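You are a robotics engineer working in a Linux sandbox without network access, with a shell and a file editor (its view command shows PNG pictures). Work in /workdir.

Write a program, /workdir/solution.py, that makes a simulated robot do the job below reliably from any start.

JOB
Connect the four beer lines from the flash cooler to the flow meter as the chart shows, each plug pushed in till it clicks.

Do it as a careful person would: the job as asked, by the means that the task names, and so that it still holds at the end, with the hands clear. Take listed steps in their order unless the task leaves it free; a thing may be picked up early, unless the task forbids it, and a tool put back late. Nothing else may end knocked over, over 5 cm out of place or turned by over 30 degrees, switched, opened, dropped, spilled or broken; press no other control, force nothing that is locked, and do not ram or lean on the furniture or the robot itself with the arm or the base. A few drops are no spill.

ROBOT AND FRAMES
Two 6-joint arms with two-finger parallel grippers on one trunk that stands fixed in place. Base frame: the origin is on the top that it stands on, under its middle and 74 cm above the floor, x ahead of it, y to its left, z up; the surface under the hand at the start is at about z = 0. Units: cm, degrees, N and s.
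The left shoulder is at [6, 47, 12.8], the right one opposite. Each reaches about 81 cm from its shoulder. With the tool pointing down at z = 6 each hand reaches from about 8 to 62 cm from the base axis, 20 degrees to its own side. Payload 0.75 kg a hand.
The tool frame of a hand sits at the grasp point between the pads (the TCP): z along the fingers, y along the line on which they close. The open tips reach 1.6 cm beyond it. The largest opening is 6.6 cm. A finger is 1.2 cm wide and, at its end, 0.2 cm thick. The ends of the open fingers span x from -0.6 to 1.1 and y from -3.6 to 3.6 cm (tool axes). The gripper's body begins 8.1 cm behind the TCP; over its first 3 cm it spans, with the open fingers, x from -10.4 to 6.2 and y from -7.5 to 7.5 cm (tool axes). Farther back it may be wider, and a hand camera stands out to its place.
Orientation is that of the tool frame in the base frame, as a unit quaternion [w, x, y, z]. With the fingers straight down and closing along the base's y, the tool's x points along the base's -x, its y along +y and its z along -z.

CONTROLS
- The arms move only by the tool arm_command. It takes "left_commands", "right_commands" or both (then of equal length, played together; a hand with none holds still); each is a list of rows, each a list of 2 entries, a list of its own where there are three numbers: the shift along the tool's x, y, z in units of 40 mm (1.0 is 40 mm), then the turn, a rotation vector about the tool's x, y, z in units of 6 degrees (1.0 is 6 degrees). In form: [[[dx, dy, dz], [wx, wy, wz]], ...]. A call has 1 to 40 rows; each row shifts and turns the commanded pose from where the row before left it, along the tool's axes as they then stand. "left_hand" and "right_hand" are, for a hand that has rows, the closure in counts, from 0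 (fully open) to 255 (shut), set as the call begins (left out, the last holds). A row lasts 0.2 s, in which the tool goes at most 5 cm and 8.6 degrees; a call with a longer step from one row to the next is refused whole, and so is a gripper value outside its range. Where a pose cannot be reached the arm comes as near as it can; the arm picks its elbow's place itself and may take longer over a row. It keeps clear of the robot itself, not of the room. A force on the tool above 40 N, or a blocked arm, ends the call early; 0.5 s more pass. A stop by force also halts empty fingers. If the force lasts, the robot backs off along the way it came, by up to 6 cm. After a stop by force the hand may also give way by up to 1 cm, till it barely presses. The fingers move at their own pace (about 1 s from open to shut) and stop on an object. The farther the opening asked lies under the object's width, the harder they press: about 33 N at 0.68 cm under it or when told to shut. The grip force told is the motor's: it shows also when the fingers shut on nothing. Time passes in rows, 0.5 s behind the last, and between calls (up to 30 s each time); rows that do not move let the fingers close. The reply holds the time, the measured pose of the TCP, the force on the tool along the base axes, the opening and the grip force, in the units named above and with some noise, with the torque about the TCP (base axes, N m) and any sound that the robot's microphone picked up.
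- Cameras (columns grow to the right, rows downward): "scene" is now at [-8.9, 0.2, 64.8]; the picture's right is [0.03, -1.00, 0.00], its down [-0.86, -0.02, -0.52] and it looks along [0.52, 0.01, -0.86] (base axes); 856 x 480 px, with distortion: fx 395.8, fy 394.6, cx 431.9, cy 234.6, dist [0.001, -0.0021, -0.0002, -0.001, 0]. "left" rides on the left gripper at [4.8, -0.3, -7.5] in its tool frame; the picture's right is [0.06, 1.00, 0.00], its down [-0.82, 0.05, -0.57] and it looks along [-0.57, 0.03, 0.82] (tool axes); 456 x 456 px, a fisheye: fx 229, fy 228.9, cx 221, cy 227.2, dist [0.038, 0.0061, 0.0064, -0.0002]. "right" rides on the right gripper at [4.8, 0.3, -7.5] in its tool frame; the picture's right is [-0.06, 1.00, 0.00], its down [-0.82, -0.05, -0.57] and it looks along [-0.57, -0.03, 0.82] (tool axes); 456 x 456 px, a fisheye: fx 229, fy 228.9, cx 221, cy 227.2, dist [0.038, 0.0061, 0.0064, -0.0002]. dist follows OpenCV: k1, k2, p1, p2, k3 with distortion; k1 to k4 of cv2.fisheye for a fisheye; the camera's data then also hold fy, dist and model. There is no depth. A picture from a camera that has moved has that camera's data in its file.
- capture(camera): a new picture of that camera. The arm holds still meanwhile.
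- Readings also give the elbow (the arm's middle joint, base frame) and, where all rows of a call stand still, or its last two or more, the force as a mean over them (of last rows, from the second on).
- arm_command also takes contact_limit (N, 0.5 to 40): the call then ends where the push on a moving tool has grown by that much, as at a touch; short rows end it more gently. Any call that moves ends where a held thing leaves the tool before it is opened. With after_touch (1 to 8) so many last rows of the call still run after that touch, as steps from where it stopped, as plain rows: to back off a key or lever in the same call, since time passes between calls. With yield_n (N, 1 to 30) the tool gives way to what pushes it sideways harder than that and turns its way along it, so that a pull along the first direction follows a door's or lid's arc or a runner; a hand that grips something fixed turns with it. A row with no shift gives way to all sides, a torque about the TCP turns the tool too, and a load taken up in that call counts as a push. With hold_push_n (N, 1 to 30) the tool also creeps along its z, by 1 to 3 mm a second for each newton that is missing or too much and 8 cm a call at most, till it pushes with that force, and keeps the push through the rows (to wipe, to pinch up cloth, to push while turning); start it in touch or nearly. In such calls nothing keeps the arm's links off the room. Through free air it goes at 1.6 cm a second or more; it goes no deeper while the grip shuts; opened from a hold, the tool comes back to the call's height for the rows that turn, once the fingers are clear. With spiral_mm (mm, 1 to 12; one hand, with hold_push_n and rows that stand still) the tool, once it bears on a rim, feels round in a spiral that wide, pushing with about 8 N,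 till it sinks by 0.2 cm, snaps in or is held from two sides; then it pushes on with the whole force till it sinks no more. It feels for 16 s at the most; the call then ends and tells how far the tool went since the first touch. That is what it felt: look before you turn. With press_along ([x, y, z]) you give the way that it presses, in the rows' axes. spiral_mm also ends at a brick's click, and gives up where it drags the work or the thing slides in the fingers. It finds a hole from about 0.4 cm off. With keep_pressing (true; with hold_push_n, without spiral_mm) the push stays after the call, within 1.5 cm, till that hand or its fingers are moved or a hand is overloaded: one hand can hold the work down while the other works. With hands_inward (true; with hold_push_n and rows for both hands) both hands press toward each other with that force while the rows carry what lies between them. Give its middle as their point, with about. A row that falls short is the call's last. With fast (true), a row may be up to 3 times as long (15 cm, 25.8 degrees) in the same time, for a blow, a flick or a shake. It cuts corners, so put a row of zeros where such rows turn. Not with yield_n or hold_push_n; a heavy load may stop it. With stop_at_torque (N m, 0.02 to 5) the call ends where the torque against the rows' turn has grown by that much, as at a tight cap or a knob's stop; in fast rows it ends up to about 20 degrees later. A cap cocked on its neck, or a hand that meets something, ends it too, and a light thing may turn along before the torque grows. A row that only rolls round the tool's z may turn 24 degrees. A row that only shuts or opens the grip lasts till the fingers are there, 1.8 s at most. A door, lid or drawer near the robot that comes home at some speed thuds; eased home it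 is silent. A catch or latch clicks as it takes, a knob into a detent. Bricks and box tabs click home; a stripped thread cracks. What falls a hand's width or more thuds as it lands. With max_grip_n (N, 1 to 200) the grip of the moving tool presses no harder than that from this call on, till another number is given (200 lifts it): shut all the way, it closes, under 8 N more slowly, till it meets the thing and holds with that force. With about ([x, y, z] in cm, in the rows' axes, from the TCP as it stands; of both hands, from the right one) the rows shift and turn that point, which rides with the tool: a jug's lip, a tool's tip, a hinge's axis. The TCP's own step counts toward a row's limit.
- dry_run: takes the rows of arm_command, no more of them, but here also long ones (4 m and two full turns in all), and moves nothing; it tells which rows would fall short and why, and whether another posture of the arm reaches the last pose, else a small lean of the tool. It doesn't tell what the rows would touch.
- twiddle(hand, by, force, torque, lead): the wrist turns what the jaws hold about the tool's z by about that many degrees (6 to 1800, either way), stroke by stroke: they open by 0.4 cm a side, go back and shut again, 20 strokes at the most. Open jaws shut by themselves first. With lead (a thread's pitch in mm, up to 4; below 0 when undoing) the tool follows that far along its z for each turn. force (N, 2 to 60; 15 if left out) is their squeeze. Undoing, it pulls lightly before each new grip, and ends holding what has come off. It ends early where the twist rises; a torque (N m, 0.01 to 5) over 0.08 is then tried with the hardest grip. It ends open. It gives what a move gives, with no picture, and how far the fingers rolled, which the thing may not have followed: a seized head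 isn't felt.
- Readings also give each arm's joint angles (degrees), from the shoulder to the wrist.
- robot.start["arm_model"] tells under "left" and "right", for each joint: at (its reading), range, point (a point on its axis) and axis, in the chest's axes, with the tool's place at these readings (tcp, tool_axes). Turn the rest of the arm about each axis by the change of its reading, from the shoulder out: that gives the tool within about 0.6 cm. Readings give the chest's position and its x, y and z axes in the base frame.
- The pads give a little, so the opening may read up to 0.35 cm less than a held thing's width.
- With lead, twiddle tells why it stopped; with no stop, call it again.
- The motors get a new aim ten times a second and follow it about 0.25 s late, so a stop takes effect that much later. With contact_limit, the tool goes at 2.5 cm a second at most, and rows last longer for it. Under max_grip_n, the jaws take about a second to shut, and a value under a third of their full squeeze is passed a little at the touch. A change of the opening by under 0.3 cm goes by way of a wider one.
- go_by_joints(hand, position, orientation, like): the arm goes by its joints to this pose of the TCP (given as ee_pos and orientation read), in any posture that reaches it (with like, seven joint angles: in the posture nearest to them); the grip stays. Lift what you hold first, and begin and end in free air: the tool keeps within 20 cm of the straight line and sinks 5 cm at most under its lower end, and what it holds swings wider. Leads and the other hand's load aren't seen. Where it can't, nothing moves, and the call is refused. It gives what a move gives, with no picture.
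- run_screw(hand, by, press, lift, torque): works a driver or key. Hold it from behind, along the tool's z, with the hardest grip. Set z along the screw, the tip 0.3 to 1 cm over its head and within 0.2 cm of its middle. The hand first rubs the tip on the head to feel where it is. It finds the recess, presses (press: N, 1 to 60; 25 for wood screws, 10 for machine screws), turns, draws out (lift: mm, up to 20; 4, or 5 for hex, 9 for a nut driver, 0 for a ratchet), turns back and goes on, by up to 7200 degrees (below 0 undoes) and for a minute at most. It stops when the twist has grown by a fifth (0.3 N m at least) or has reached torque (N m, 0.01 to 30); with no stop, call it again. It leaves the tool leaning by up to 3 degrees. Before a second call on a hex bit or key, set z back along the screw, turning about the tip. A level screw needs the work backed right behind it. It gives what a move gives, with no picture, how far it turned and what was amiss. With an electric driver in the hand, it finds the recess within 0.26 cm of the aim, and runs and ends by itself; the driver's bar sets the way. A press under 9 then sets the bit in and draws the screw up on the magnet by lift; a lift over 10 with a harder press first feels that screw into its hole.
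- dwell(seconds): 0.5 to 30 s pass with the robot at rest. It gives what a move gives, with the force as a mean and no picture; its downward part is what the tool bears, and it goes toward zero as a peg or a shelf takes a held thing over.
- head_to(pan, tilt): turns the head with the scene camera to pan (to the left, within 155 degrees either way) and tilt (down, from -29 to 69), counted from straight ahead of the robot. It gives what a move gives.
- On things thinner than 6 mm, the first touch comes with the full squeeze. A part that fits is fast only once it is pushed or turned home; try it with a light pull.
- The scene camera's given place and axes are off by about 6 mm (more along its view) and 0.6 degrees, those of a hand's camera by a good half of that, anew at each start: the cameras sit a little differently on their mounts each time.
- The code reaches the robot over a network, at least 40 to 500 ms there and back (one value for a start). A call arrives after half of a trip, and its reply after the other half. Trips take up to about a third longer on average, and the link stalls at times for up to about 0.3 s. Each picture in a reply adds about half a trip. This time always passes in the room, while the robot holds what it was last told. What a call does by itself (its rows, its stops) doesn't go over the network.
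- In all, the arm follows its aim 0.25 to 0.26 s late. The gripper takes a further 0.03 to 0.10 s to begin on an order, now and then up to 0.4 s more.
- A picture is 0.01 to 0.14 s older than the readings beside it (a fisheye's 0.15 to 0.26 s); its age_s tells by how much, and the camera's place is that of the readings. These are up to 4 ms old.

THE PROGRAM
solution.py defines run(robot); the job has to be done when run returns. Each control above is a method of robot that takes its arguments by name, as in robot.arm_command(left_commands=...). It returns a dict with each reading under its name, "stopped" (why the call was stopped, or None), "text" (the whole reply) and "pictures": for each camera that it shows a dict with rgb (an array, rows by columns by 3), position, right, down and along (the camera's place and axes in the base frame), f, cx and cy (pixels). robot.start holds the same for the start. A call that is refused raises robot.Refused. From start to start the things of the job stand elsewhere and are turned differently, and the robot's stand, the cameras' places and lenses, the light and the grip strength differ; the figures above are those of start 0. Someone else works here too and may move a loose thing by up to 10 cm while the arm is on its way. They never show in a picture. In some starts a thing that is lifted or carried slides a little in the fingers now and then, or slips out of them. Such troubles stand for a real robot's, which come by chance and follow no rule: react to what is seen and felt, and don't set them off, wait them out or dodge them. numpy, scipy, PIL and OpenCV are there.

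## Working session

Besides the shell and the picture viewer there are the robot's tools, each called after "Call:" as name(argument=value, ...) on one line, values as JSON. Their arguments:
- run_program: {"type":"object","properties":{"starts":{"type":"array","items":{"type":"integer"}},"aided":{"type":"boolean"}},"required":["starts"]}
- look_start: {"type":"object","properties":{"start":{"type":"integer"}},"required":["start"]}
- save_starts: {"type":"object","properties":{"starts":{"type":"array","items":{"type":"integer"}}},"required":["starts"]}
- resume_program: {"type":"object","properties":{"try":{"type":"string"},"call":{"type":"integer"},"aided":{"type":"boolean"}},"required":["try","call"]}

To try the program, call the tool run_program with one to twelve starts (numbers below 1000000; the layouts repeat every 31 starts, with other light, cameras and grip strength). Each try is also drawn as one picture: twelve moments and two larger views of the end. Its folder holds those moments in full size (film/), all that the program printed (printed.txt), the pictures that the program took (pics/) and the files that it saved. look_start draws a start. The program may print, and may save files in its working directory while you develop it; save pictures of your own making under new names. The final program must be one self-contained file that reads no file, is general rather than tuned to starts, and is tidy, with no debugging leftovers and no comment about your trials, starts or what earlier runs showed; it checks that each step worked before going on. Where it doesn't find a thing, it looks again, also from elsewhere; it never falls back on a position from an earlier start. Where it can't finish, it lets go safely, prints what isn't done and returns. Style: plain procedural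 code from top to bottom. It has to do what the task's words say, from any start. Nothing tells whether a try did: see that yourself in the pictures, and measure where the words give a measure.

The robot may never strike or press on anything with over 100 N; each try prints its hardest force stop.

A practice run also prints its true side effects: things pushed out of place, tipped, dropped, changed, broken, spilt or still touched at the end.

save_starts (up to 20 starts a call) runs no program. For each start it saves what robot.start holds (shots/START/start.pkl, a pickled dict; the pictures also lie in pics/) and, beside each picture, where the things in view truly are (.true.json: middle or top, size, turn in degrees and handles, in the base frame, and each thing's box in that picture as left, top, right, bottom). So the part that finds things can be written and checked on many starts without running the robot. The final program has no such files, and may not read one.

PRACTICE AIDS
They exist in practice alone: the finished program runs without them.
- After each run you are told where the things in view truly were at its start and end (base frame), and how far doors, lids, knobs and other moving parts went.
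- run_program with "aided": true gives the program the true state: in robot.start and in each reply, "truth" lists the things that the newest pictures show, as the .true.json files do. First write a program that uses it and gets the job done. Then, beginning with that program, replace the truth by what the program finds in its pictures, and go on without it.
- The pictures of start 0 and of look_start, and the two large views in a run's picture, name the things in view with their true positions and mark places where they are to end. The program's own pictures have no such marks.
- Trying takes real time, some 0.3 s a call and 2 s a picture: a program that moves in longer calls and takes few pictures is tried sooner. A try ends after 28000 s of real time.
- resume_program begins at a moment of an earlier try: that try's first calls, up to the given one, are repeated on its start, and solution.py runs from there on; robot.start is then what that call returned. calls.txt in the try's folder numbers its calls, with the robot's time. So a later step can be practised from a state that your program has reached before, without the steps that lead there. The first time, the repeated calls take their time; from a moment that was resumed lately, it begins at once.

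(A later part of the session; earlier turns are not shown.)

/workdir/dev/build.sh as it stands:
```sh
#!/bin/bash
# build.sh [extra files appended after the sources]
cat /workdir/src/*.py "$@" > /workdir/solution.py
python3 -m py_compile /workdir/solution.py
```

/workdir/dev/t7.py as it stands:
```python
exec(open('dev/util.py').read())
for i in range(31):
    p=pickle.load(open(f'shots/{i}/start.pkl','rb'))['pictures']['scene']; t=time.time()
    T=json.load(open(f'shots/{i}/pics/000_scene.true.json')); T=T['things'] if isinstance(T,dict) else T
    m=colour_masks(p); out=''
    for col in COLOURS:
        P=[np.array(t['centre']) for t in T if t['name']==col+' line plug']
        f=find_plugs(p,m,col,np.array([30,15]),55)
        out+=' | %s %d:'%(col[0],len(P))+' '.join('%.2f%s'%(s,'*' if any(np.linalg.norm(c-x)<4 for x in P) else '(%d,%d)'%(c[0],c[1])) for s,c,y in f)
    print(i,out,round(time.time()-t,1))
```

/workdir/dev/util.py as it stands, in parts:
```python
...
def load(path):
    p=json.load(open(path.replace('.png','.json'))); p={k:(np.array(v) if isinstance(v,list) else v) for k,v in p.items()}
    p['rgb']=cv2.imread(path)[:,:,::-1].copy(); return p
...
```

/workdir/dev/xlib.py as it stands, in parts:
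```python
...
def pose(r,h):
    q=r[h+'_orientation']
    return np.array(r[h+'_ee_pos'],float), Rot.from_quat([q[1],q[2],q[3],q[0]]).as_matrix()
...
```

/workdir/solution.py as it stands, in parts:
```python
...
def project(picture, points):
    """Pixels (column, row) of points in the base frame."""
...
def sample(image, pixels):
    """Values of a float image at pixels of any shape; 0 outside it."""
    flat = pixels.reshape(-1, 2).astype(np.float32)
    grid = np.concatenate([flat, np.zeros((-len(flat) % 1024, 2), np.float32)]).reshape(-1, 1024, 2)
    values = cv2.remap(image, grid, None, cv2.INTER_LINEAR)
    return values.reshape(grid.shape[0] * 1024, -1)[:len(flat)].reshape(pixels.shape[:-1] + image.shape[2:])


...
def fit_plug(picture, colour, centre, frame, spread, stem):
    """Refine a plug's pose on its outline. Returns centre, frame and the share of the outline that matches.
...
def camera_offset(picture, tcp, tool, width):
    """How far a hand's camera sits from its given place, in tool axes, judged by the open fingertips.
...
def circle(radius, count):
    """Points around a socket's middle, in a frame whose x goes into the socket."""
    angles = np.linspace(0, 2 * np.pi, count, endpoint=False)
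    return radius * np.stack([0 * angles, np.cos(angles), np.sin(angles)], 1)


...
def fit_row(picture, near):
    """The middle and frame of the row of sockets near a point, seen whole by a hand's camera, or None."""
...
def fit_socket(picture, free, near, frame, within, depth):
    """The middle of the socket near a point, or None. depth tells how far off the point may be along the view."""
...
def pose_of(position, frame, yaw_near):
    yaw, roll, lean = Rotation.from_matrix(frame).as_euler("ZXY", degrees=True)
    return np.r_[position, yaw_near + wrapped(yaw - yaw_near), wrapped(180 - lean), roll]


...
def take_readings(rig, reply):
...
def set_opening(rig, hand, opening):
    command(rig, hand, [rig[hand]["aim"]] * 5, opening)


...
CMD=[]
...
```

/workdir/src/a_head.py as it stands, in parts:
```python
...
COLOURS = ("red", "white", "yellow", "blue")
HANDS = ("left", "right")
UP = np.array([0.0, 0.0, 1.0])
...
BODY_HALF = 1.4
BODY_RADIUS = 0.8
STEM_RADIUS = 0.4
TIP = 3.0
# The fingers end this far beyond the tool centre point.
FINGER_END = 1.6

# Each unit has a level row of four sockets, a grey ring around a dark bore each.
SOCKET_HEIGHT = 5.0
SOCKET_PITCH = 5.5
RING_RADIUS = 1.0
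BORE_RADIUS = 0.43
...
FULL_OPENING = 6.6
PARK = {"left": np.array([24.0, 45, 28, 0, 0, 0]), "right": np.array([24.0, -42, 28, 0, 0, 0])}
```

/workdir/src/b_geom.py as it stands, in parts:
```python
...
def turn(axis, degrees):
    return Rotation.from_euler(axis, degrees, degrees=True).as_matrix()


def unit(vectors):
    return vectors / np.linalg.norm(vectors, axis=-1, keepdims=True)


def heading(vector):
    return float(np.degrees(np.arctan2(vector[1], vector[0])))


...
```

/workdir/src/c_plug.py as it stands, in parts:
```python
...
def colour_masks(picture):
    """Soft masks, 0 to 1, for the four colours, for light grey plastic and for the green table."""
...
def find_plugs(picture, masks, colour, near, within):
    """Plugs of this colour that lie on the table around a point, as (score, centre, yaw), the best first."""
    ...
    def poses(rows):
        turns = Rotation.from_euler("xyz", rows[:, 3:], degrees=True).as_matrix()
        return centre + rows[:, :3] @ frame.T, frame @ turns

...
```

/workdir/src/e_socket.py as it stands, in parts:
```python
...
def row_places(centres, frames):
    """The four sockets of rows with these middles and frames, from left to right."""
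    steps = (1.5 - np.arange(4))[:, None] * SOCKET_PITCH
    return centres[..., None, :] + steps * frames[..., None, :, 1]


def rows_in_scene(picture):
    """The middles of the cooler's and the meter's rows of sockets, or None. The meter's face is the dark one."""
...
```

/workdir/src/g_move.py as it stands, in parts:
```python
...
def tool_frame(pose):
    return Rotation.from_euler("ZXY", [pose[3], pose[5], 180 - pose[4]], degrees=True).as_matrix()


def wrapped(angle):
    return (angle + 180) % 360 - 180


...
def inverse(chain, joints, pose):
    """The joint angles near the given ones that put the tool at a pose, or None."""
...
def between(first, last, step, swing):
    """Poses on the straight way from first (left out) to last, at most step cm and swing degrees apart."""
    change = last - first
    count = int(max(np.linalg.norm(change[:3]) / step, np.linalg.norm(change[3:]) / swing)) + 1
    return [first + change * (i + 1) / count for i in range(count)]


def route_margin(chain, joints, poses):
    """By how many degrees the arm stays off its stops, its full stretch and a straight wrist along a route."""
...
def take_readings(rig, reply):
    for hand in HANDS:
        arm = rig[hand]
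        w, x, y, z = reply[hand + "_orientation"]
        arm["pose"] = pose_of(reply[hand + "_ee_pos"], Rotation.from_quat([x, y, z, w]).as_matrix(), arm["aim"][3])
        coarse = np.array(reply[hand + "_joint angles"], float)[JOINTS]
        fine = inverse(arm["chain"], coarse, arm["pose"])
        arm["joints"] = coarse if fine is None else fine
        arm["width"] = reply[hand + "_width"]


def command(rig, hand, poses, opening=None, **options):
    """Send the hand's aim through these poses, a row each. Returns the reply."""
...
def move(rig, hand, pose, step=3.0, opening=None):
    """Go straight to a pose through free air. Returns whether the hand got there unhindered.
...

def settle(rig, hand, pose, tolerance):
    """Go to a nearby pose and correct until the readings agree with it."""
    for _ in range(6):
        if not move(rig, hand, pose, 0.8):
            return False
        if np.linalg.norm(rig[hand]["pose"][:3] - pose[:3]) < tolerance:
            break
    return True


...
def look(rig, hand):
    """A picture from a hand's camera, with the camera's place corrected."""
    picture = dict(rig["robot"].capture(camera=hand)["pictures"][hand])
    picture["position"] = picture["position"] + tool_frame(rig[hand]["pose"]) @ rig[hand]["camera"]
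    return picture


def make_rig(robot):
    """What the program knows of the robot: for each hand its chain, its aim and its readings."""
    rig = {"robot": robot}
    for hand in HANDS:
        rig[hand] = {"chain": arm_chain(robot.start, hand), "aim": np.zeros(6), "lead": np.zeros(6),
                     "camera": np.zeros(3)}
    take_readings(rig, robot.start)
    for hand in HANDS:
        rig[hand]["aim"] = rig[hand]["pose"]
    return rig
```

View /workdir/dev/a.png

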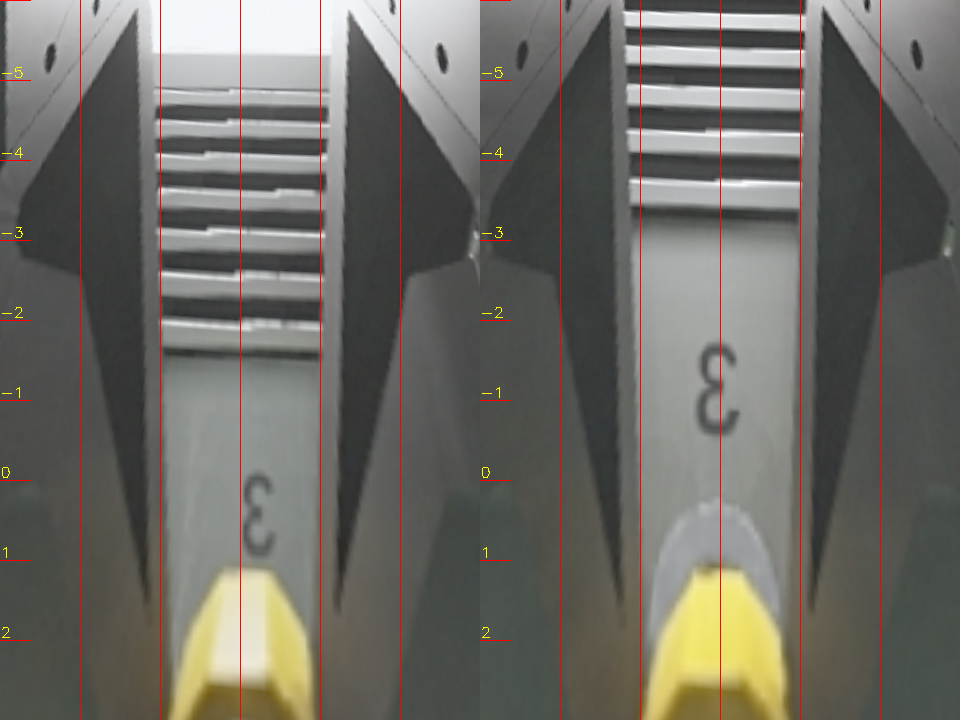

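```bash
cd /workdir; sed -i "s|    T=json.load(open(f'shots/{i}/pics/000_scene.true.json')); T=|    T=json.load(open(f'shots/{i}/pics/000_scene.true.json')) if i not in (2,6,14,21,24,28) else []; T=|" dev/t7.py; sed -i "s|for s,c,y in f)|for s,c,y in f if s>0.3)|" dev/t7.py; python3 dev/t7.py
```

```text
0  | r 2:0.99* 0.87* | w 2:1.00* 0.96* 0.54(68,47) 0.44(64,-22) | y 2:1.00* 1.00* | b 2:1.00* 0.95* 0.41(67,-6) 1.2
1  | r 2:0.99* 0.95* | w 2:1.00* 0.95* 0.31(76,-17) 0.30(43,14) | y 2:0.99* 0.98* 0.35(44,30) 0.33(45,12) | b 2:1.00* 0.99* 0.30(75,4) 1.4
2  | r 0:0.98(26,33) 0.89(12,-22) | w 0:1.00(43,-14) 1.00(34,42) 0.33(63,-36) | y 0:1.00(29,49) 0.95(38,-7) | b 0:1.00(17,45) 1.00(26,-11) 1.5
3  | r 2:1.00* 0.80* | w 2:1.00* 0.99* | y 2:1.00* 0.94* 0.38(46,0) | b 2:1.00* 0.99* 1.1
4  | r 2:0.97* 0.97* | w 2:1.00* 0.96* 0.30(52,21) | y 2:0.86* 0.81* 0.45(47,29) 0.38(47,36) | b 2:0.98* 0.94* 1.3
5  | r 2:1.00* 0.94* | w 2:0.99* 0.97* | y 2:0.77* 0.74* 0.37(45,21) | b 2:0.91* 0.77* 1.2
6  | r 0:1.00(16,-26) 0.97(20,29) | w 0:0.97(42,-18) 0.87(36,37) | y 0:0.95(39,-9) 0.91(31,45) | b 0:0.96(26,42) 0.94(31,-12) 1.2
7  | r 2:0.94* 0.84* | w 2:0.99* 0.46* 0.43(54,67) 0.39(55,69) | y 2:0.91* 0.90* 0.44(42,22) 0.37(43,27) | b 2:0.94* 0.63* 0.32(66,-1) 1.4
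8  | r 2:0.99* 0.95* | w 2:0.96* 0.94* 0.36(44,13) 0.30(44,-2) | y 2:0.98* 0.92* 0.50(40,21) | b 2:1.00* 0.99* 1.2
9  | r 2:0.97* 0.97* | w 2:1.00* 0.98* 0.43(76,49) 0.30(53,68) | y 2:0.99* 0.99* | b 2:0.89* 0.87* 0.31(39,-28) 1.2
10  | r 2:0.99* 0.89* | w 2:0.91* 0.90* 0.38(75,43) 0.33(75,38) | y 2:0.96* 0.91* | b 2:0.99* 0.95* 1.1
11  | r 2:1.00* 0.91* | w 2:0.99* 0.90* | y 2:1.00* 1.00* | b 2:0.94* 0.94* 1.3
12  | r 2:0.99* 0.93* | w 2:1.00* 0.94* 0.40(54,-11) 0.34(55,-3) | y 2:1.00* 0.97* | b 2:1.00* 0.98* 0.56(78,-13) 1.1
13  | r 2:0.99* 0.98* | w 2:0.98* 0.93* | y 2:0.97* 0.92* 0.52(46,32) | b 2:1.00* 0.99* 1.2
14  | r 0:0.99(17,-22) 0.98(10,33) | w 0:1.00(41,-15) 0.99(39,41) 0.46(67,-20) | y 0:1.00(40,-7) 0.97(32,48) | b 0:0.99(19,41) 0.97(28,-14) 0.31(34,-28) 1.1
15  | r 2:0.96* 0.94* | w 2:0.97* 0.93* 0.34(37,69) 0.34(43,-10) | y 2:0.98* 0.97* | b 2:1.00* 1.00* 1.1
16  | r 2:0.85* 0.85* | w 2:0.92* 0.92* 0.35(52,69) 0.31(79,68) | y 2:0.94* 0.89* | b 2:0.96* 0.88* 1.1
17  | r 2:1.00* 0.99* | w 2:1.00* 0.99* | y 2:1.00* 0.97* | b 2:0.91* 0.89* 1.0
18  | r 2:0.98* 0.95* | w 2:1.00* 1.00* 0.32(33,69) | y 2:0.95* 0.85* | b 2:0.94* 0.89* 1.1
19  | r 2:0.90* 0.88* | w 2:0.98* 0.95* 0.32(47,-10) | y 2:1.00* 1.00* 0.63(46,10) 0.35(48,14) | b 2:0.97* 0.91* 0.9
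20  | r 2:1.00* 0.98* | w 2:1.00* 0.92* 0.43(0,4) 0.34(71,32) | y 2:1.00* 0.73* | b 2:1.00* 1.00* 1.1
21  | r 0:1.00(28,-20) 1.00(18,36) | w 0:1.00(42,-17) 0.98(40,39) 0.38(67,51) 0.37(46,69) | y 0:0.99(40,-24) 0.89(35,32) 0.38(39,14) 0.30(40,1) | b 0:0.98(38,51) 0.92(31,-5) 1.3
22  | r 2:1.00* 0.98* | w 2:1.00* 0.95* 0.36(48,69) 0.31(39,27) | y 2:1.00* 0.98* 0.30(38,18) | b 2:1.00* 0.98* 1.2
23  | r 2:0.99* 0.96* | w 2:0.96* 0.95* | y 2:0.99* 0.98* | b 2:0.93* 0.90* 1.1
24  | r 0:1.00(11,-26) 0.97(16,31) | w 0:1.00(38,36) 1.00(28,-21) 0.34(56,66) | y 0:1.00(38,-5) 0.92(38,53) 0.40(38,41) 0.32(37,19) | b 0:0.96(21,44) 0.86(28,-13) 1.1
25  | r 2:1.00* 0.95* | w 2:1.00* 1.00* 0.39(67,-22) | y 2:1.00* 0.95* | b 2:0.99* 0.99* 1.2
26  | r 2:1.00* 0.96* | w 2:0.98* 0.84* | y 2:0.95* 0.85* | b 2:0.95* 0.91* 1.1
27  | r 2:0.98* 0.87* | w 2:1.00* 0.96* 0.34(75,31) 0.34(65,-25) | y 2:1.00* 0.96* | b 2:1.00* 0.99* 1.1
28  | r 0:0.99(17,40) 0.93(13,-17) | w 0:1.00(39,-23) 0.99(35,32) | y 0:1.00(44,-7) 1.00(39,49) 0.36(40,19) | b 0:0.95(21,39) 0.75(25,-18) 1.2
29  | r 2:1.00* 0.94* | w 2:0.99* 0.97* | y 2:0.96* 0.92* | b 2:1.00* 0.98* 0.34(68,-1) 1.4
30  | r 2:1.00* 1.00* | w 2:0.98* 0.85* 0.34(57,69) | y 2:1.00* 1.00* | b 2:1.00* 1.00* 0.36(70,0) 0.34(71,11) 1.3
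```

```bash
cd /workdir; python3 - <<'EOF'
import re
s=open('src/g_move.py').read()
s=s.replace('''        arm["width"] = reply[hand + "_width"]
''','''        arm["width"], arm["force"] = reply[hand + "_width"], np.array(reply[hand + "_contact_force"])
    rig["clicks"] += any(line.startswith("heard") and ("snap" in line or "click" in line)
                         for line in reply["text"].splitlines())
''')
s=s.replace('''def settle(rig, hand, pose, tolerance):
    """Go to a nearby pose and correct until the readings agree with it."""
    for _ in range(6):
        if not move(rig, hand, pose, 0.8):
            return False
        if np.linalg.norm(rig[hand]["pose"][:3] - pose[:3]) < tolerance:
            break
    return True
''','''def follow(rig, hand, poses, step=3.0):
    return all(move(rig, hand, pose, step) for pose in poses)


def tool_point(arm, point):
    """Where a point given in the tool's axes is now."""
    return arm["pose"][:3] + tool_frame(arm["pose"]) @ point


def creep(rig, hand, point, goal, way, step, force):
    """Feed a point of the tool along way to a goal, steering it back onto its line after each step.

    It ends at the goal, at a click, or when the hand pushes with this force. Returns the distance left.
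    """
    arm, clicks, pushes = rig[hand], rig["clicks"], []
    for _ in range(40):
        error = goal - tool_point(arm, point)
        left = error @ way
        friction = np.clip(np.mean(pushes[1:3]), 0, 8) if len(pushes) > 3 else 3.0
        if left < 0.1 or rig["clicks"] > clicks or pushes and pushes[-1] > min(force + friction, 35):
            break
        shift = 0.7 * np.clip(error - left * way, -0.4, 0.4) + min(left, step) * way
        if command(rig, hand, [arm["aim"] + np.r_[shift, 0, 0, 0]] * 2)["stopped"]:
            break
        pushes.append(-arm["force"] @ way)
    return float((goal - tool_point(arm, point)) @ way)


def relax(rig, hand):
    """Stop pushing, without moving the hand."""
    arm = rig[hand]
    command(rig, hand, between(arm["aim"], arm["pose"], 0.8, 3))
    arm["lead"] = np.zeros(6)


def touch_down(rig, hand, depth):
    """Lower the hand by at most depth until it meets something, then ease off. Returns the height of the touch."""
    arm = rig[hand]
    reply = command(rig, hand, between(arm["aim"], arm["aim"] - np.r_[depth * UP, 0, 0, 0], 0.2, 5), contact_limit=4)
    height = arm["pose"][2]
    if reply["stopped"]:
        command(rig, hand, [arm["aim"] + np.r_[0.4 * UP, 0, 0, 0]])
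    return height
''')
s=s.replace('rig = {"robot": robot}','rig = {"robot": robot, "clicks": 0, "rows": {}, "done": []}')
s=s.replace('''"camera": np.zeros(3)}''','''"camera": np.zeros(3), "rows": {}}''')
open('src/g_move.py','w').write(s)
EOF
cat > src/h_plan.py <<'EOF'


# ---------------------------------------------------------------- planning

def shifted(pose, shift):
    return pose + np.r_[shift, 0, 0, 0]


def hold_pose(centre, yaw, pitch, roll):
    """The pose at which the fingers lie on a level plug's body."""
    return np.r_[centre + turn("ZX", [yaw, roll]) @ [-0.2 - 0.02 * pitch, 0, HOLD_HEIGHT], yaw, pitch, roll]


def socket_place(rig, job):
    """A job's socket as the head camera places it."""
    colour, name = job
    return row_places(rig["rows"][name], np.eye(3))[CHART[colour][name]]


def obstacles(rig):
    """Boxes (low corner, high corner) around the cooler, the meter, the chart and the plugs that are in."""
    cooler, meter = rig["rows"]["cooler"], rig["rows"]["meter"]
    boxes = [(cooler + [0, -11.3, -9], cooler + [30, 11.3, 13.5]), (meter + [0, -11.3, -9], meter + [9, 11.3, 4.3]),
             (meter + [8, -18, -9], meter + [30, 18, 35])]
    boxes += [(socket_place(rig, job) - [4, 0.8, 0.8], socket_place(rig, job) + [0, 0.8, 0.8]) for job in rig["done"]]
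    return np.array(boxes)


def clearance(boxes, poses):
    """The least distance between the hand and the boxes along a route."""
    edges = [((0, 1.5, 1.6), (0, 3.5, -5)), ((-2, 2, -4), (-3, 7.5, -8.1)), ((-3, 7.5, -8.1), (-3, 7.5, -11)),
             ((-3, 7.5, -8.1), (3, 7.5, -8.1)), ((-3, 0, -8.1), (-3, 7.5, -8.1)), ((3, 0, -8.1), (3, 7.5, -8.1)),
             ((-4, 2.2, -8.1), (-10.4, 2.2, -8.1)), ((-10.4, 2.2, -8.1), (-10.4, 2.2, -11)),
             ((6.2, 2, -8.1), (4, 4, -22)), ((-4, 4, -11), (-4, 4, -22))]
    half = np.concatenate([np.linspace(first, last, 5) for first, last in edges])
    hull = np.concatenate([half, half * [1, -1, 1]])
    passed = [pose for first, last in zip(poses, poses[1:]) for pose in between(first, last, 4, 12)]
    points = np.concatenate([pose[:3] + hull @ tool_frame(pose).T for pose in passed])[:, None]
    outside = np.maximum(boxes[:, 0] - points, points - boxes[:, 1])
    return float((np.linalg.norm(np.maximum(outside, 0), axis=2) + np.minimum(outside.max(2), 0)).min())


def route_score(rig, hand, poses, tight=0):
    """Above 0 if the hand can go through these poses from its parking place. The last tight ones may near a unit."""
    room = clearance(obstacles(rig), poses[:len(poses) - tight])
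    if room < 0:
        return room
    margin = route_margin(rig[hand]["chain"], rig[hand]["parked"], [PARK[hand]] + poses)
    return min(margin, 4 * room, 14)


def way_down(rig, grasp):
    """Poses from high up to a grasp on the table, the last but one of them for a first look."""
    high = np.r_[min(grasp[0], rig["rows"]["meter"][0] - 10), grasp[1], 22, grasp[3], min(grasp[4], 30), grasp[5]]
    return [high, shifted(grasp, 7 * UP), grasp]


def way_across(rig, grasp, goal):
    """Poses that lift a plug, draw it back from the units and turn it above a goal."""
    back = rig["rows"]["meter"][0] - 17
    return [shifted(grasp, 7 * UP), np.r_[min(grasp[0], back), grasp[1], 14, grasp[3], min(grasp[4], 30), grasp[5]],
            np.r_[min(goal[0], back), goal[1], 14, goal[3], min(goal[4], 30), goal[5]]]


def way_in(rig, hand, job, pitch, roll):
    """Poses that bring a held plug in front of a job's socket, and into it."""
    colour, name = job
    middle, frame = rig[hand]["rows"][name]
    socket = row_places(middle, frame)[CHART[colour][name]]
    home = hold_pose(socket - (BODY_HALF + 0.4) * frame[:, 0], heading(frame[:, 0]), pitch, roll)
    return [shifted(home, [-8, 0, 3]), home]


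def plan_plugging(rig, job, centre, yaw):
    """The best way to take a plug from the table straight to its socket, or None."""
    plans = []
    for hand, pitch in itertools.product(HANDS, PITCHES[job[1]]):
        if job[1] not in rig[hand]["rows"]:
            continue
        grasps = [way_down(rig, hold_pose(centre, yaw, pitch, roll)) for roll in (0, -10, 10, -20, 20)]
        entries = [way_in(rig, hand, job, pitch, roll) for roll in (0, -12, 12, -24, 24)]
        down = max(grasps, key=lambda poses: route_score(rig, hand, poses) - 0.3 * abs(poses[-1][5]))
        entry = max(entries, key=lambda poses: route_score(rig, hand, [shifted(poses[0], [-6, 0, 5])] + poses, 1)
                    - 0.15 * abs(poses[-1][5]))
        across = way_across(rig, down[-1], entry[0]) + entry[:1]
        score = route_score(rig, hand, down + across + entry[1:], 1)
        if score > 0:
            plans.append({"hand": hand, "down": down, "across": across, "direct": True,
                          "score": score - 0.2 * abs(down[-1][5]) - 0.05 * abs(entry[-1][5]) - 0.04 * pitch})
    return max(plans, key=lambda plan: plan["score"], default=None)


def resting_places(rig, job):
    """Places and yaws on the table from which a plug can be taken straight to its socket, the nearest first."""
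    socket, outward = socket_place(rig, job), 1 if job[1] == "cooler" else -1
    for aside, back in itertools.product((6, 0, 12, -6, 18), (20, 26)):
        centre = np.array([socket[0] - back, socket[1] + outward * aside, BODY_RADIUS])
        if all(plan_plugging(rig, job, centre, outward * yaw) for yaw in (55, 90)):
            yield centre, outward * 55


def plan_moving(rig, job, centre, yaw):
    """A way to lay a plug where it can be taken to its socket from, or None."""
    for place, place_yaw in resting_places(rig, job):
        plans = []
        for hand, flip, pitch, roll in itertools.product(HANDS, (0, -180, 180), (5, 25, 45), (0, -20, 20)):
            down = way_down(rig, hold_pose(centre, yaw + flip, pitch, roll))
            if abs(yaw + flip) > 200 or route_score(rig, hand, down) <= 0:
                continue
            rest = hold_pose(place, yaw + flip + wrapped(place_yaw - yaw), pitch, 0)
            across = way_across(rig, down[-1], rest) + [shifted(rest, 3 * UP)]
            score = route_score(rig, hand, down + across + [rest])
            if score > 0:
                plans.append({"hand": hand, "down": down, "across": across, "direct": False,
                              "score": score - 0.2 * abs(roll) - 0.02 * abs(flip) - 0.05 * abs(pitch - 25)})
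        if plans:
            return max(plans, key=lambda plan: plan["score"])
    return None
EOF
python3 - <<'EOF'
s=open('/workdir/src/a_head.py').read()
s=s.replace('''FINGER_END = 1.6
''','''FINGER_END = 1.6
HOLD_HEIGHT = 1.2
PITCHES = {"cooler": (45,), "meter": (22, 33, 45)}
CHART = {"red": {"cooler": 0, "meter": 1}, "white": {"cooler": 1, "meter": 3},
         "yellow": {"cooler": 2, "meter": 0}, "blue": {"cooler": 3, "meter": 2}}
''')
open('/workdir/src/a_head.py','w').write(s)
EOF
cat > dev/t8.py <<'EOF'
exec(open('dev/util.py').read())
for i in map(int,sys.argv[1:]):
    s=pickle.load(open(f'shots/{i}/start.pkl','rb')); p=s['pictures']['scene']; t=time.time()
    rig=make_rig(type('R',(),{'start':s})); rows=rows_in_scene(p)
    if rows is None or abs(rows['cooler'][1]-rows['meter'][1]-30)>2: print(i,'no rows'); continue
    rig['rows']=rows
    for h in HANDS:
        q=rig[h]['joints']
        for x in between(rig[h]['pose'],PARK[h],5,10): q=inverse(rig[h]['chain'],q,x)
        rig[h]['parked']=q; rig[h]['rows']={k:(v,np.eye(3)) for k,v in rows.items() if (h,k)!=('right','cooler')}
    m=colour_masks(p); out=''
    for col in COLOURS:
        f=sorted(find_plugs(p,m,col,np.array([20,15]),48)[:2],key=lambda f:f[1][1])
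        for name,(sc,c,y) in zip(('meter','cooler'),f):
            pl=plan_plugging(rig,(col,name),c,y) or plan_moving(rig,(col,name),c,y)
            if pl is None: out+=' NONE(%s %d,%d,%d)'%(col,c[0],c[1],y)
            elif not pl['direct']: out+=' MOVE(%s %d,%d,%d %s->%d,%d)'%(col,c[0],c[1],y,pl['hand'][0],*pl['across'][-1][:2])
            else: out+=' %s%d/%d/%d:%.0f'%(pl['hand'][0],pl['down'][-1][4],pl['down'][-1][5],pl['across'][-1][5],pl['score'])
        out+=' |'
    print(i,rows['meter'][:2].round(),out,round(time.time()-t),flush=True)
EOF
(python3 dev/t8.py $(seq 0 2 30) > /tmp/e.txt &  python3 dev/t8.py $(seq 1 2 29) > /tmp/o.txt; wait); sort -n /tmp/e.txt /tmp/o.txt
```

```text
0 [46. -4.]  l22/0/0:13 l45/0/0:12 | r22/10/0:11 l45/0/0:12 | l22/20/0:1 l45/-10/0:4 | r22/0/0:11 l45/0/0:12 | 5
1 [52.  8.]  l22/0/0:13 l45/0/-24:11 | l22/20/-12:7 MOVE(white 49,56,80 l->32,47) | MOVE(yellow 44,-17,-90 r->26,9) l45/-20/12:8 | l22/0/0:13 l45/0/0:12 | 10
2 [46. -3.]  r22/-20/0:8 l45/0/0:11 | MOVE(white 43,-14,-80 r->26,-17) l45/-10/0:10 | l33/20/0:9 l45/0/0:12 | r22/0/0:12 l45/10/0:10 | 6
3 no rows
4 [53.  3.]  l22/0/0:13 l45/0/12:12 | r22/0/0:1 MOVE(white 44,38,110 l->33,41) | MOVE(yellow 49,-3,-90 l->32,5) l45/0/0:-1 | r22/0/12:13 l45/0/0:12 | 6
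5 [54.  2.]  r22/0/24:9 l45/0/12:12 | r22/20/0:5 MOVE(white 28,22,170 l->33,42) | l22/20/0:1 l45/0/0:11 | l45/0/0:12 l45/0/0:12 | 5
6 [46. -4.]  r22/-10/0:11 l45/0/0:12 | MOVE(white 42,-18,-80 r->25,-18) l45/-10/0:0 | r22/20/12:6 l45/0/0:12 | r22/0/0:11 l45/0/0:12 | 6
7 [45.  2.]  l45/0/0:10 l45/0/12:10 | MOVE(white 44,-17,-80 r->25,-13) MOVE(white 40,38,90 l->24,39) | r22/20/24:1 MOVE(yellow 43,46,90 l->25,35) | l22/0/0:13 l45/-10/0:1 | 7
8 no rows
9 [52. -2.]  r22/0/12:13 l45/0/12:10 | r22/10/0:9 l45/-10/0:8 | l45/10/0:10 l45/0/0:12 | r22/10/0:11 MOVE(blue 45,34,110 l->32,26) | 5
10 [52. -7.]  r22/-10/0:11 l45/0/0:12 | MOVE(white 51,-18,-90 r->32,-21) MOVE(white 46,38,90 l->32,32) | MOVE(yellow 49,-24,-80 r->32,-5) MOVE(yellow 46,32,90 l->32,27) | r22/10/0:11 l45/0/0:12 | 9
11 [52.  3.]  l22/0/0:13 l45/0/12:12 | l33/20/-24:6 MOVE(white 48,51,80 l->32,42) | r45/10/24:3 l45/0/0:12 | l33/0/0:13 l45/0/0:12 | 5
12 no rows
13 no rows
14 [48. -2.]  r22/0/0:13 l45/10/0:8 | r22/20/0:2 l45/-10/0:2 | l33/20/0:5 l45/0/0:12 | r22/0/0:13 l45/10/0:10 | 4
15 no rows
16 no rows
17 no rows
18 no rows
19 no rows
20 no rows
21 [46. -2.]  r22/0/0:13 l45/10/0:9 | MOVE(white 42,-17,-80 r->25,-16) MOVE(white 40,39,90 l->26,37) | r22/0/12:12 l45/0/0:12 | l45/0/0:12 l45/0/0:6 | 7
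22 no rows
23 [47. -2.]  r22/-10/0:11 l45/10/12:8 | r22/10/0:6 MOVE(white 43,38,80 l->27,37) | r22/10/24:10 l45/0/0:12 | r22/0/0:12 l45/0/0:12 | 5
24 [48. -3.]  r22/-10/0:11 l45/10/12:10 | r22/0/0:13 l45/-10/0:10 | l22/20/0:9 l45/0/0:12 | r22/0/0:13 l45/0/0:12 | 4
25 [48. -3.]  r22/-20/0:5 l45/0/0:11 | MOVE(white 35,-12,-120 r->28,-18) MOVE(white 45,44,90 l->28,36) | r22/20/12:4 l45/-20/0:1 | r22/0/0:13 l45/0/0:12 | 7
26 no rows
27 [51. -8.]  r22/0/0:13 l45/10/0:2 | MOVE(white 48,-12,-80 r->30,-22) l45/-10/0:0 | r22/20/12:7 l45/0/0:12 | r22/0/0:13 l45/10/0:9 | 6
28 [46. -3.]  r22/-10/0:10 l45/10/0:10 | r22/0/0:11 l45/-10/0:-0 | NONE(yellow 44,-7,-80) l45/0/0:7 | r22/0/0:13 l45/0/0:11 | 18
29 [46.  2.]  l22/0/0:13 l45/0/12:12 | MOVE(white 42,-5,-90 r->26,-11) MOVE(white 40,51,90 l->26,41) | l22/0/0:13 l45/0/0:12 | l22/0/0:13 l45/0/0:12 | 7
30 [50.  3.]  l22/0/0:13 l45/0/12:12 | r22/0/0:13 MOVE(white 43,34,90 l->29,41) | r45/10/24:6 l45/0/0:12 | l33/0/0:13 l45/0/0:12 | 5
```

```bash
cd /workdir; python3 - <<'EOF'
s=open('src/h_plan.py').read()
s=s.replace('''    return np.r_[centre + turn("ZX", [yaw, roll]) @ [-0.2 - 0.02 * pitch, 0, HOLD_HEIGHT], yaw, pitch, roll]''',
'''    offset = [-0.1 - 0.018 * pitch, 0, HOLD_HEIGHT + 0.015 * abs(roll)]
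    return np.r_[centre + turn("ZX", [yaw, roll]) @ offset, yaw, pitch, roll]''')
s=s.replace('''    return [shifted(home, [-8, 0, 3]), home]
''','''    return [shifted(home, [-14, 0, 9]), shifted(home, [-8, 0, 3]), home]
''')
s=s.replace('''        entry = max(entries, key=lambda poses: route_score(rig, hand, [shifted(poses[0], [-6, 0, 5])] + poses, 1)
                    - 0.15 * abs(poses[-1][5]))
        across = way_across(rig, down[-1], entry[0]) + entry[:1]
        score = route_score(rig, hand, down + across + entry[1:], 1)''','''        entry = max(entries, key=lambda poses: route_score(rig, hand, poses, 1) - 0.15 * abs(poses[-1][5]))
        across = way_across(rig, down[-1], entry[1]) + [entry[1]]
        score = route_score(rig, hand, down + across + [entry[2]], 1)''')
s=s.replace('''def resting_places(rig, job):
    """Places and yaws on the table from which a plug can be taken straight to its socket, the nearest first."""
    socket, outward = socket_place(rig, job), 1 if job[1] == "cooler" else -1
    for aside, back in itertools.product((6, 0, 12, -6, 18), (20, 26)):
        centre = np.array([socket[0] - back, socket[1] + outward * aside, BODY_RADIUS])
        if all(plan_plugging(rig, job, centre, outward * yaw) for yaw in (55, 90)):
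            yield centre, outward * 55
''','''def resting_places(rig, job, near):
    """Places and yaws on the bare table from which a plug can be taken straight to its socket, the best first."""
    socket, outward = socket_place(rig, job), 1 if job[1] == "cooler" else -1
    places = [np.array([socket[0] - back, socket[1] + outward * aside, BODY_RADIUS])
              for aside, back in itertools.product(range(-6, 22, 3), range(13, 29, 3))]
    around = np.array(list(itertools.product(np.arange(-2.5, 2.6, 0.5), np.arange(-5, 5.1, 0.5), [0])))
    bare = sample(rig["masks"]["table"], project(rig["scene"], np.array(places)[:, None] + around)).mean(1)
    for index in np.argsort(np.linalg.norm(places - near, axis=1) - 100 * bare)[:16]:
        plans = [plan_plugging(rig, job, places[index], outward * yaw) for yaw in (65, 95)]
        if all(plan and plan["score"] > 5 for plan in plans):
            yield places[index], outward * 70
''')
s=s.replace('in resting_places(rig, job):','in itertools.islice(resting_places(rig, job, centre), 4):')
s=s.replace('(5, 25, 45), (0, -20, 20)):','(5, 25, 45), ROLLS):')
s=s.replace('for roll in (0, -10, 10, -20, 20)]','for roll in ROLLS[:5]]')
open('src/h_plan.py','w').write(s)
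s=open('src/a_head.py').read()
s=s.replace('PITCHES =','ROLLS = (0, -10, 10, -20, 20, -30, 30)\nPITCHES =')
open('src/a_head.py','w').write(s)
EOF
cat > src/i_job.py <<'EOF'


# ---------------------------------------------------------------- looking around

def park(rig, hand):
    """Raise the hand and take it to its place at the side, out of the head camera's view."""
    pose = rig[hand]["pose"]
    if pose[2] < 18:
        move(rig, hand, shifted(pose, [-3, 0, 5]))
        move(rig, hand, np.r_[min(pose[0] - 3, 33), pose[1], 20, pose[3], min(pose[4], 30), pose[5]])
    if not move(rig, hand, PARK[hand], 4.0, FULL_OPENING):
        x, y, z, w = Rotation.from_matrix(tool_frame(PARK[hand])).as_quat()
        take_readings(rig, rig["robot"].go_by_joints(hand=hand, position=list(PARK[hand][:3]), orientation=[w, x, y, z],
                                                     like=list(np.insert(rig[hand]["parked"], 2, 0))))
        rig[hand]["aim"] = pose_of(PARK[hand][:3], tool_frame(PARK[hand]), 0)
        move(rig, hand, PARK[hand], 4.0, FULL_OPENING)


def look_over_table(rig, view):
    """Keep a new picture from the head camera, taken with the head turned to this view."""
    if view != rig.get("view"):
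        rig["robot"].head_to(pan=view[0], tilt=view[1])
        rig["robot"].dwell(seconds=0.5)
    rig["view"], rig["scene"] = view, rig["robot"].capture(camera="scene")["pictures"]["scene"]
    rig["masks"] = colour_masks(rig["scene"])


def calibrate(rig, hand):
    """Find where the hand's camera sits, from its view of the open fingers over the table."""
    arm = rig[hand]
    picture = rig["robot"].capture(camera=hand)["pictures"][hand]
    return camera_offset(picture, arm["pose"][:3], tool_frame(arm["pose"]), arm["width"])


def survey(rig, hand, name):
    """Find a unit's row of sockets with a hand's camera, from as many places as it takes."""
    middle, inward = rig["rows"][name], -1 if hand == "left" else 1
    for back, aside in ((12, 0), (12, -5), (14, -9), (15, 0), (10, -3)):
        pose = np.array([middle[0] - back, middle[1] + inward * aside, 14, 0, 45, 0])
        if route_score(rig, hand, [shifted(pose, [-4, 0, 6]), pose]) < 3:
            continue
        if follow(rig, hand, [shifted(pose, [-4, 0, 6]), pose]):
            row = fit_row(look(rig, hand), middle)
            if row and np.linalg.norm(row[0] - middle) < 7:
                rig[hand]["rows"][name] = row
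                return


def loose_plugs(rig, colour):
    """The loose plugs of a line in the head camera's picture, as {unit it belongs in: (centre, yaw)}."""
    ends = [name for name in ("meter", "cooler") if (colour, name) not in rig["done"]]
    face = rig["rows"]["meter"][0]
    found = []
    for score, centre, yaw in find_plugs(rig["scene"], rig["masks"], colour, np.array([face - 25, 18]), 52):
        behind = any(centre[0] > row[0] - 1 and abs(centre[1] - row[1]) < 13 for row in rig["rows"].values())
        if score > 0.3 and not behind and centre[0] < face + 10:
            found.append((centre, yaw))
    if len(found) < len(ends):
        return {}
    return dict(zip(ends, sorted(found[:len(ends)], key=lambda plug: plug[0][1])))


# ---------------------------------------------------------------- taking a plug and putting it down

def plug_on_table(rig, hand, colour, centre, yaw, within):
    """The centre and yaw of the plug that the hand's camera sees near a place, or None."""
    picture = look(rig, hand)
    near = np.r_[centre[:2], BODY_RADIUS]
    for score, spot, way in find_plugs(picture, colour_masks(picture), colour, near, within):
        if score > 0.25 and abs(wrapped(way - yaw)) < 35:
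            spot, frame, quality = fit_plug(picture, colour, spot, turn("z", way), [0.8, 0.6, 0.6, 8, 4, 10], True)
            if quality > 0.35:
                return spot, yaw + wrapped(heading(frame[:, 0]) - yaw)
    return None


def held_plug(rig, hand, picture, colour, hold):
    """The held plug's centre and frame in the tool's axes, fitted near its last hold, or None."""
    tcp, tool = rig[hand]["pose"][:3], tool_frame(rig[hand]["pose"])
    centre, frame, quality = fit_plug(picture, colour, tcp + tool @ hold[0], tool @ hold[1],
                                      [0.6, 0.25, 0.4, 4, 6, 2], rig[hand]["pose"][4] < 38)
    return (tool.T @ (centre - tcp), tool.T @ frame) if quality > 0.35 else None


def holding(rig, hand):
    return 1.2 < rig[hand]["width"] < 1.8


def pick_up(rig, plan, colour, centre, yaw):
    """Shut the fingers on a plug that lies near a place. Returns its centre and frame in the tool's axes, or None."""
    hand, grasp = plan["hand"], plan["down"][-1]
    arm, turned = rig[hand], grasp[3] - yaw
    if not follow(rig, hand, plan["down"][:-1]):
        return None
    for within in (6, 3, 3):
        seen = plug_on_table(rig, hand, colour, centre, yaw, within)
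        if seen is None:
            return None
        centre, yaw = seen
        grasp = hold_pose(centre, yaw + turned, grasp[4], grasp[5])
        if within < 6 and np.linalg.norm(arm["pose"][:2] - grasp[:2]) < 0.6:
            break
        if not move(rig, hand, shifted(grasp, 3.2 * UP), 1.5, 2.6):
            return None
    creep(rig, hand, np.zeros(3), grasp[:3] + 1.2 * UP, -UP, 0.5, 7)
    touch_down(rig, hand, 2.8)
    set_opening(rig, hand, 1.85)
    touch_down(rig, hand, 1.6)
    set_opening(rig, hand, 0)
    if not holding(rig, hand):
        return None
    tool = tool_frame(grasp)
    hold = tool.T @ (centre - grasp[:3]), tool.T @ turn("ZX", [grasp[3], grasp[5]])
    if not plan["direct"]:
        return hold
    seen = held_plug(rig, hand, look(rig, hand), colour, hold)
    return seen if seen and np.abs((seen[0] - hold[0]) @ hold[1]).max() < 0.7 else None


def let_go(rig, hand):
    """Open the fingers a little and draw them up and away from whatever lay between them."""
    set_opening(rig, hand, 3.0)
    pose = rig[hand]["pose"]
    move(rig, hand, shifted(pose, 2 * UP - 2 * tool_frame(pose)[:, 2]), 1.0)


def lay_down(rig, hand):
    """Lower a held plug to the table, clear of the units, and let go of it."""
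    pose, back = rig[hand]["pose"], rig["rows"]["meter"][0] - 14
    if pose[0] > back + 2 and pose[2] > 4:
        move(rig, hand, shifted(pose, [back - 4 - pose[0], 0, 1]), 1.5)
    pose = rig[hand]["pose"]
    move(rig, hand, np.r_[pose[:2], min(pose[2], 5), pose[3:]], 1.5)
    touch_down(rig, hand, 4.5)
    let_go(rig, hand)


# ---------------------------------------------------------------- plugging in

def finger_gap(rig, hand, picture, hold):
    """A mask of the pixels that show what lies beyond the shut fingers and their plug."""
    arm = rig[hand]
    tcp, tool, side = arm["pose"][:3], tool_frame(arm["pose"]), arm["width"] / 2 + 0.12
    depths = np.linspace(-6, 4, 12)
    gap = np.array([[-1.05, side, z] for z in depths] + [[-1.05, -side, z] for z in depths[::-1]])
    parts = ((-BODY_HALF, BODY_RADIUS + 0.08), (BODY_HALF, BODY_RADIUS + 0.08), (TIP, STEM_RADIUS + 0.04))
    plug = hold[0] + np.concatenate([circle(radius, 16) + [along, 0, 0] for along, radius in parts]) @ hold[1].T
    free = np.zeros(picture["rgb"].shape[:2], np.uint8)
    cv2.fillPoly(free, [np.rint(project(picture, tcp + gap @ tool.T)).astype(np.int32)], 1)
    for points in (plug[:32], plug[16:]):
        cv2.fillPoly(free, [cv2.convexHull(np.rint(project(picture, tcp + points @ tool.T)).astype(np.int32))], 0)
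    return free.astype(np.float32)


def tip_of(hold):
    return hold[0] + TIP * hold[1][:, 0]


def bring_tip(rig, hand, hold, place, frame):
    """Move the held plug's tip to a place near the sockets. Returns whether it got there, still held."""
    return move(rig, hand, np.r_[place - frame @ tip_of(hold), pose_of(place, frame, 0)[3:]], 1.0) and holding(rig, hand)


def enter_socket(rig, hand, job, hold):
    """Find a job's socket past the held plug and slide the plug's stem into it. Returns the socket, or None.

    The tip first touches the ring under the bore: that gives the socket's distance, and the picture its bearing.
    """
    colour, name = job
    arm = rig[hand]
    middle, frame = arm["rows"][name]
    socket, way, up = row_places(middle, frame)[CHART[colour][name]], frame[:, 0], frame[:, 2]
    tool = tool_frame(arm["pose"])

    def sight(within, depth):
        picture = look(rig, hand)
        seen = held_plug(rig, hand, picture, colour, hold)
        if seen is None:
            return None, None
        near = socket + way * ((tool_point(arm, tip_of(seen)) - socket) @ way) * (depth < 0.1)
        return seen, fit_socket(picture, finger_gap(rig, hand, picture, seen), near, frame, within, depth)

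    for aside in (0, 1.3, -1.3):
        if not bring_tip(rig, hand, hold, socket + frame @ [-4.5, aside, -1.3], tool):
            return None
        hold, seen = sight(2.5, 1.0)
        if hold is None or seen is not None:
            break
    if seen is None:
        return None
    socket = seen
    for attempt in range(3):
        if not bring_tip(rig, hand, hold, socket - 2.0 * way - 0.9 * up, tool):
            return None
        creep(rig, hand, tip_of(hold), socket + 2.0 * way - 0.9 * up, way, 0.4, 6)
        hold, socket = sight(1.2, 0.02)
        relax(rig, hand)
        if socket is None:
            return None
        for aside, raised in MISSES[attempt]:
            goal = socket + frame @ [0, aside, raised]
            move(rig, hand, shifted(arm["pose"], -0.9 * way), 1.0)
            if not bring_tip(rig, hand, hold, goal - 1.6 * way, tool):
                return None
            left = creep(rig, hand, tip_of(hold), goal + 1.2 * way, way, 0.3, 10)
            relax(rig, hand)
            if left < 0.45:
                return goal
    return None


def push_home(rig, hand, job, socket):
    """Take a plug that sticks in its socket by the ferrule and push on its body till it clicks."""
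    arm, clicks = rig[hand], rig["clicks"]
    way, corner = arm["rows"][job[1]][1][:, 0], np.array([-0.6, 0, FINGER_END])
    set_opening(rig, hand, 2.3)
    for _ in range(2):
        move(rig, hand, shifted(arm["pose"], socket - 4.0 * way - tool_point(arm, corner)), 0.8)
    set_opening(rig, hand, 1.05)
    for _ in range(3):
        creep(rig, hand, corner, socket - 1.5 * way, way, 0.25, 29)
        for _ in range(4):
            if rig["clicks"] == clicks:
                command(rig, hand, [arm["aim"]] * 6)
        relax(rig, hand)
        if rig["clicks"] > clicks:
            break
    return rig["clicks"] > clicks


def carry_out(rig, job, plan, centre, yaw):
    """Pick up a plug and plug it in or lay it elsewhere, as the plan says. Returns whether that went well."""
    hand = plan["hand"]
    hold = pick_up(rig, plan, job[0], centre, yaw)
    if hold is None:
        let_go(rig, hand)
        return False
    lift = shifted(rig[hand]["pose"], 7 * UP)
    carried = all(move(rig, hand, pose, 2.0) and holding(rig, hand) for pose in [lift] + plan["across"][1:])
    socket = enter_socket(rig, hand, job, hold) if carried and plan["direct"] else None
    if socket is not None:
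        if push_home(rig, hand, job, socket):
            rig["done"].append(job)
        let_go(rig, hand)
        return job in rig["done"]
    if holding(rig, hand):
        lay_down(rig, hand)
    return carried and not plan["direct"]


# ---------------------------------------------------------------- the job

def next_step(rig, failures):
    """The job to do next with its plan and its plug's centre and yaw, or None if no loose plug can be taken."""
    plugs = {(colour, name): plug for colour in ORDER for name, plug in loose_plugs(rig, colour).items()}
    for job in sorted(plugs, key=lambda job: failures[job] // 2):
        plan = plan_plugging(rig, job, *plugs[job]) or plan_moving(rig, job, *plugs[job])
        if plan:
            return (job, plan, *plugs[job])
    return None


def run(robot):
    rig = make_rig(robot)
    for hand in HANDS:
        first = calibrate(rig, hand)
        move(rig, hand, PARK[hand], 4.0, FULL_OPENING)
        rig[hand]["parked"] = rig[hand]["joints"]
        rig[hand]["camera"] = max(first, calibrate(rig, hand), key=lambda fit: fit[1])[0]
    for view in VIEWS:
        look_over_table(rig, view)
        rig["rows"] = rows_in_scene(rig["scene"])
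        if rig["rows"]:
            break
    else:
        print("Not done: the cooler and the meter were not found, no line is connected.")
        return
    for hand, names in (("left", ("cooler", "meter")), ("right", ("meter",))):
        for name in names:
            survey(rig, hand, name)
        park(rig, hand)

    jobs = list(itertools.product(COLOURS, ("meter", "cooler")))
    failures, blind = dict.fromkeys(jobs, 0), 0
    for _ in range(30):
        if len(rig["done"]) == len(jobs) or blind == len(VIEWS):
            break
        look_over_table(rig, VIEWS[blind])
        step = next_step(rig, failures)
        blind = 0 if step else blind + 1
        if step:
            failures[step[0]] += not carry_out(rig, *step)
            park(rig, step[1]["hand"])
    for colour, name in jobs:
        if (colour, name) not in rig["done"]:
            print(f"Not done: the {colour} line is not plugged into the {name}.")
EOF
python3 - <<'EOF'
s=open('/workdir/src/a_head.py').read()
s=s.replace('ROLLS =','''ORDER = ("yellow", "blue", "red", "white")
VIEWS = ((10, 57), (30, 66), (-15, 62), (10, 45))
MISSES = (((0, 0), (0, 0.2)), ((0, 0), (0, -0.2)), ((0.2, 0), (-0.2, 0), (0, 0.4), (0, -0.4)))
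ROLLS =''')
open('/workdir/src/a_head.py','w').write(s)
EOF
cat > dev/dbg.py <<'EOF'

# ======== debug helpers (never in the final file)
import pickle, traceback
np.set_printoptions(precision=2,suppress=True,linewidth=200)
LOG=[]; CMD=[]; D={'truth':[], 'n':0, 'clock':0}
def extra(r): return [l[:60] for l in r['text'].split('\n') if not l.startswith(('clock','left_','right_','chest','head ','left j','right j','stops so'))]
def things(r):
    T=r.get('truth') or []; return T['things'] if isinstance(T,dict) else T
def tplugs(T,col):
    P=[np.array(t['centre']) for t in T if t['name']==col+' line plug']
    E=[np.array(t['corners']) for t in T if t['name']==col+' beer line' and 'corners' in t]
    out=[]
    for c in P:
        a=np.zeros(3)
        if E:
            e=E[0][np.argmin(np.linalg.norm(E[0]-c,axis=1))]; a=(c-e)/np.linalg.norm(c-e)
        out.append((c,a))
    return sorted(out,key=lambda t:-t[0][1])
class Spy:
    def __init__(s,robot): s.r=robot; s.start=robot.start; s.Refused=robot.Refused
    def __getattr__(s,name):
        def call(**k):
            r=getattr(s.r,name)(**k); D['n']+=1; D['clock']=r.get('clock',D['clock'])
            if name=='capture':
                D['truth']=things(r); p=dict(r['pictures'][k['camera']]); p['rgb']=cv2.imencode('.png',p['rgb'])[1]
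                rig=D.get('rig'); a=rig.get(k['camera']) if rig else None
                LOG.append(('pic',D['n'],k['camera'],p,None if a is None else {x:a[x] for x in ('pose','width','camera')},D['truth']))
            e=[l for l in extra(r) if l!='taken' and 'force on the tool changed' not in l and not l.startswith('stopped in row')] if name!='head_to' else []
            if r.get('stopped') and 'as much as was asked' not in r['stopped']: e.append(r['stopped'][:150])
            if e: say('!!',name,e)
            return r
        return call
def say(*a): print('%4d %4d'%(D['n'],D['clock']),*a)
def short(v):
    if isinstance(v,(float,np.floating)): return '%.2f'%v
    if isinstance(v,np.ndarray): return 'ypr'+str(Rotation.from_matrix(v).as_euler('ZYX',degrees=True).round(1)) if v.shape==(3,3) else str(v)
    if isinstance(v,(tuple,list)): return '('+', '.join(short(x) for x in v)+')'
    if isinstance(v,dict): return '{'+', '.join(k+': '+short(x) for k,x in v.items() if k not in ('down','across'))+'}'
    return str(v)
def watch(name,note=None):
    f=globals()[name]
    def g(*a,**k):
        r=f(*a,**k); t=note(a,r) if note else short(r)
        if t is not None: say(name,t)
        LOG.append((name,D['n'],[x for x in a if not isinstance(x,dict) and not (isinstance(x,np.ndarray) and x.size>50)],r if name not in('make_rig','command') else None))
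        return r
    globals()[name]=g
def near_truth(col,c):
    P=tplugs(D['truth'],col)
    if not P: return ''
    c,a=min(P,key=lambda p:np.linalg.norm(p[0]-c)); return ' true %s %s'%(c,a)
def _rig(a,r): D['rig']=r
def _cmd(a,r):
    arm=a[0][a[1]]; CMD.append(dict(n=D['n'],hand=a[1],aim=a[2][-1],pose=arm['pose'],joints=arm['joints'],F=arm['force'],M=np.array(r[a[1]+'_moment']),w=arm['width'],stopped=r['stopped'],rows=len(a[2])))
def _held(a,r):
    if r is None: return None
    p=a[0][a[1]]['pose']; F=turn('ZX',[p[3],p[5]]); T=tool_frame(p)
    return 'offset %s in-hand %s w %.2f tip %s'%(F.T@T@r[0],short(F.T@T@r[1]),a[0][a[1]]['width'],p[:3]+T@tip_of(r))
watch('make_rig',_rig); watch('command',_cmd)
for n in ('camera_offset','rows_in_scene','fit_row','fit_socket','push_home','carry_out'): watch(n)
watch('enter_socket',lambda a,r: short(r))
watch('pick_up',lambda a,r: 'ok' if r else 'FAILED w %.2f'%a[0][a[1]['hand']]['width'])
watch('held_plug',_held)
watch('fit_plug',lambda a,r: short(r)+near_truth(a[1],r[0]))
watch('touch_down',lambda a,r: short(r))
watch('move',lambda a,r: None if r else 'FAILED %s at %s'%(a[2],a[0][a[1]]['pose']))
watch('creep',lambda a,r: 'left %.2f off %s F %s w %.2f'%(r,tool_point(a[0][a[1]],a[2])-a[3],a[0][a[1]]['force'],a[0][a[1]]['width']))
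watch('next_step',lambda a,r: '========== '+(short(r)+' grasp %s to %s'%(r[1]['down'][-1],r[1]['across'][-1]) if r else 'None'))
_run=run
def run(robot):
    try: _run(Spy(robot))
    except Exception: traceback.print_exc(file=__import__('sys').stdout)
    rig=D['rig']; pickle.dump((LOG,CMD,{k:v for k,v in rig.items() if k not in ('robot','scene','masks')}),open('log.pkl','wb'))
    print('.\n'*0+'DONE',len(rig['done']),'of 8 after',D['n'],'calls')
EOF
sed -i 's/for _ in range(30):/for _ in range(30):/' src/i_job.py; dev/build.sh dev/dbg.py; sed -i 's/for _ in range(30):/for _ in range(4):/' solution.py
```

```text
(no output)
```

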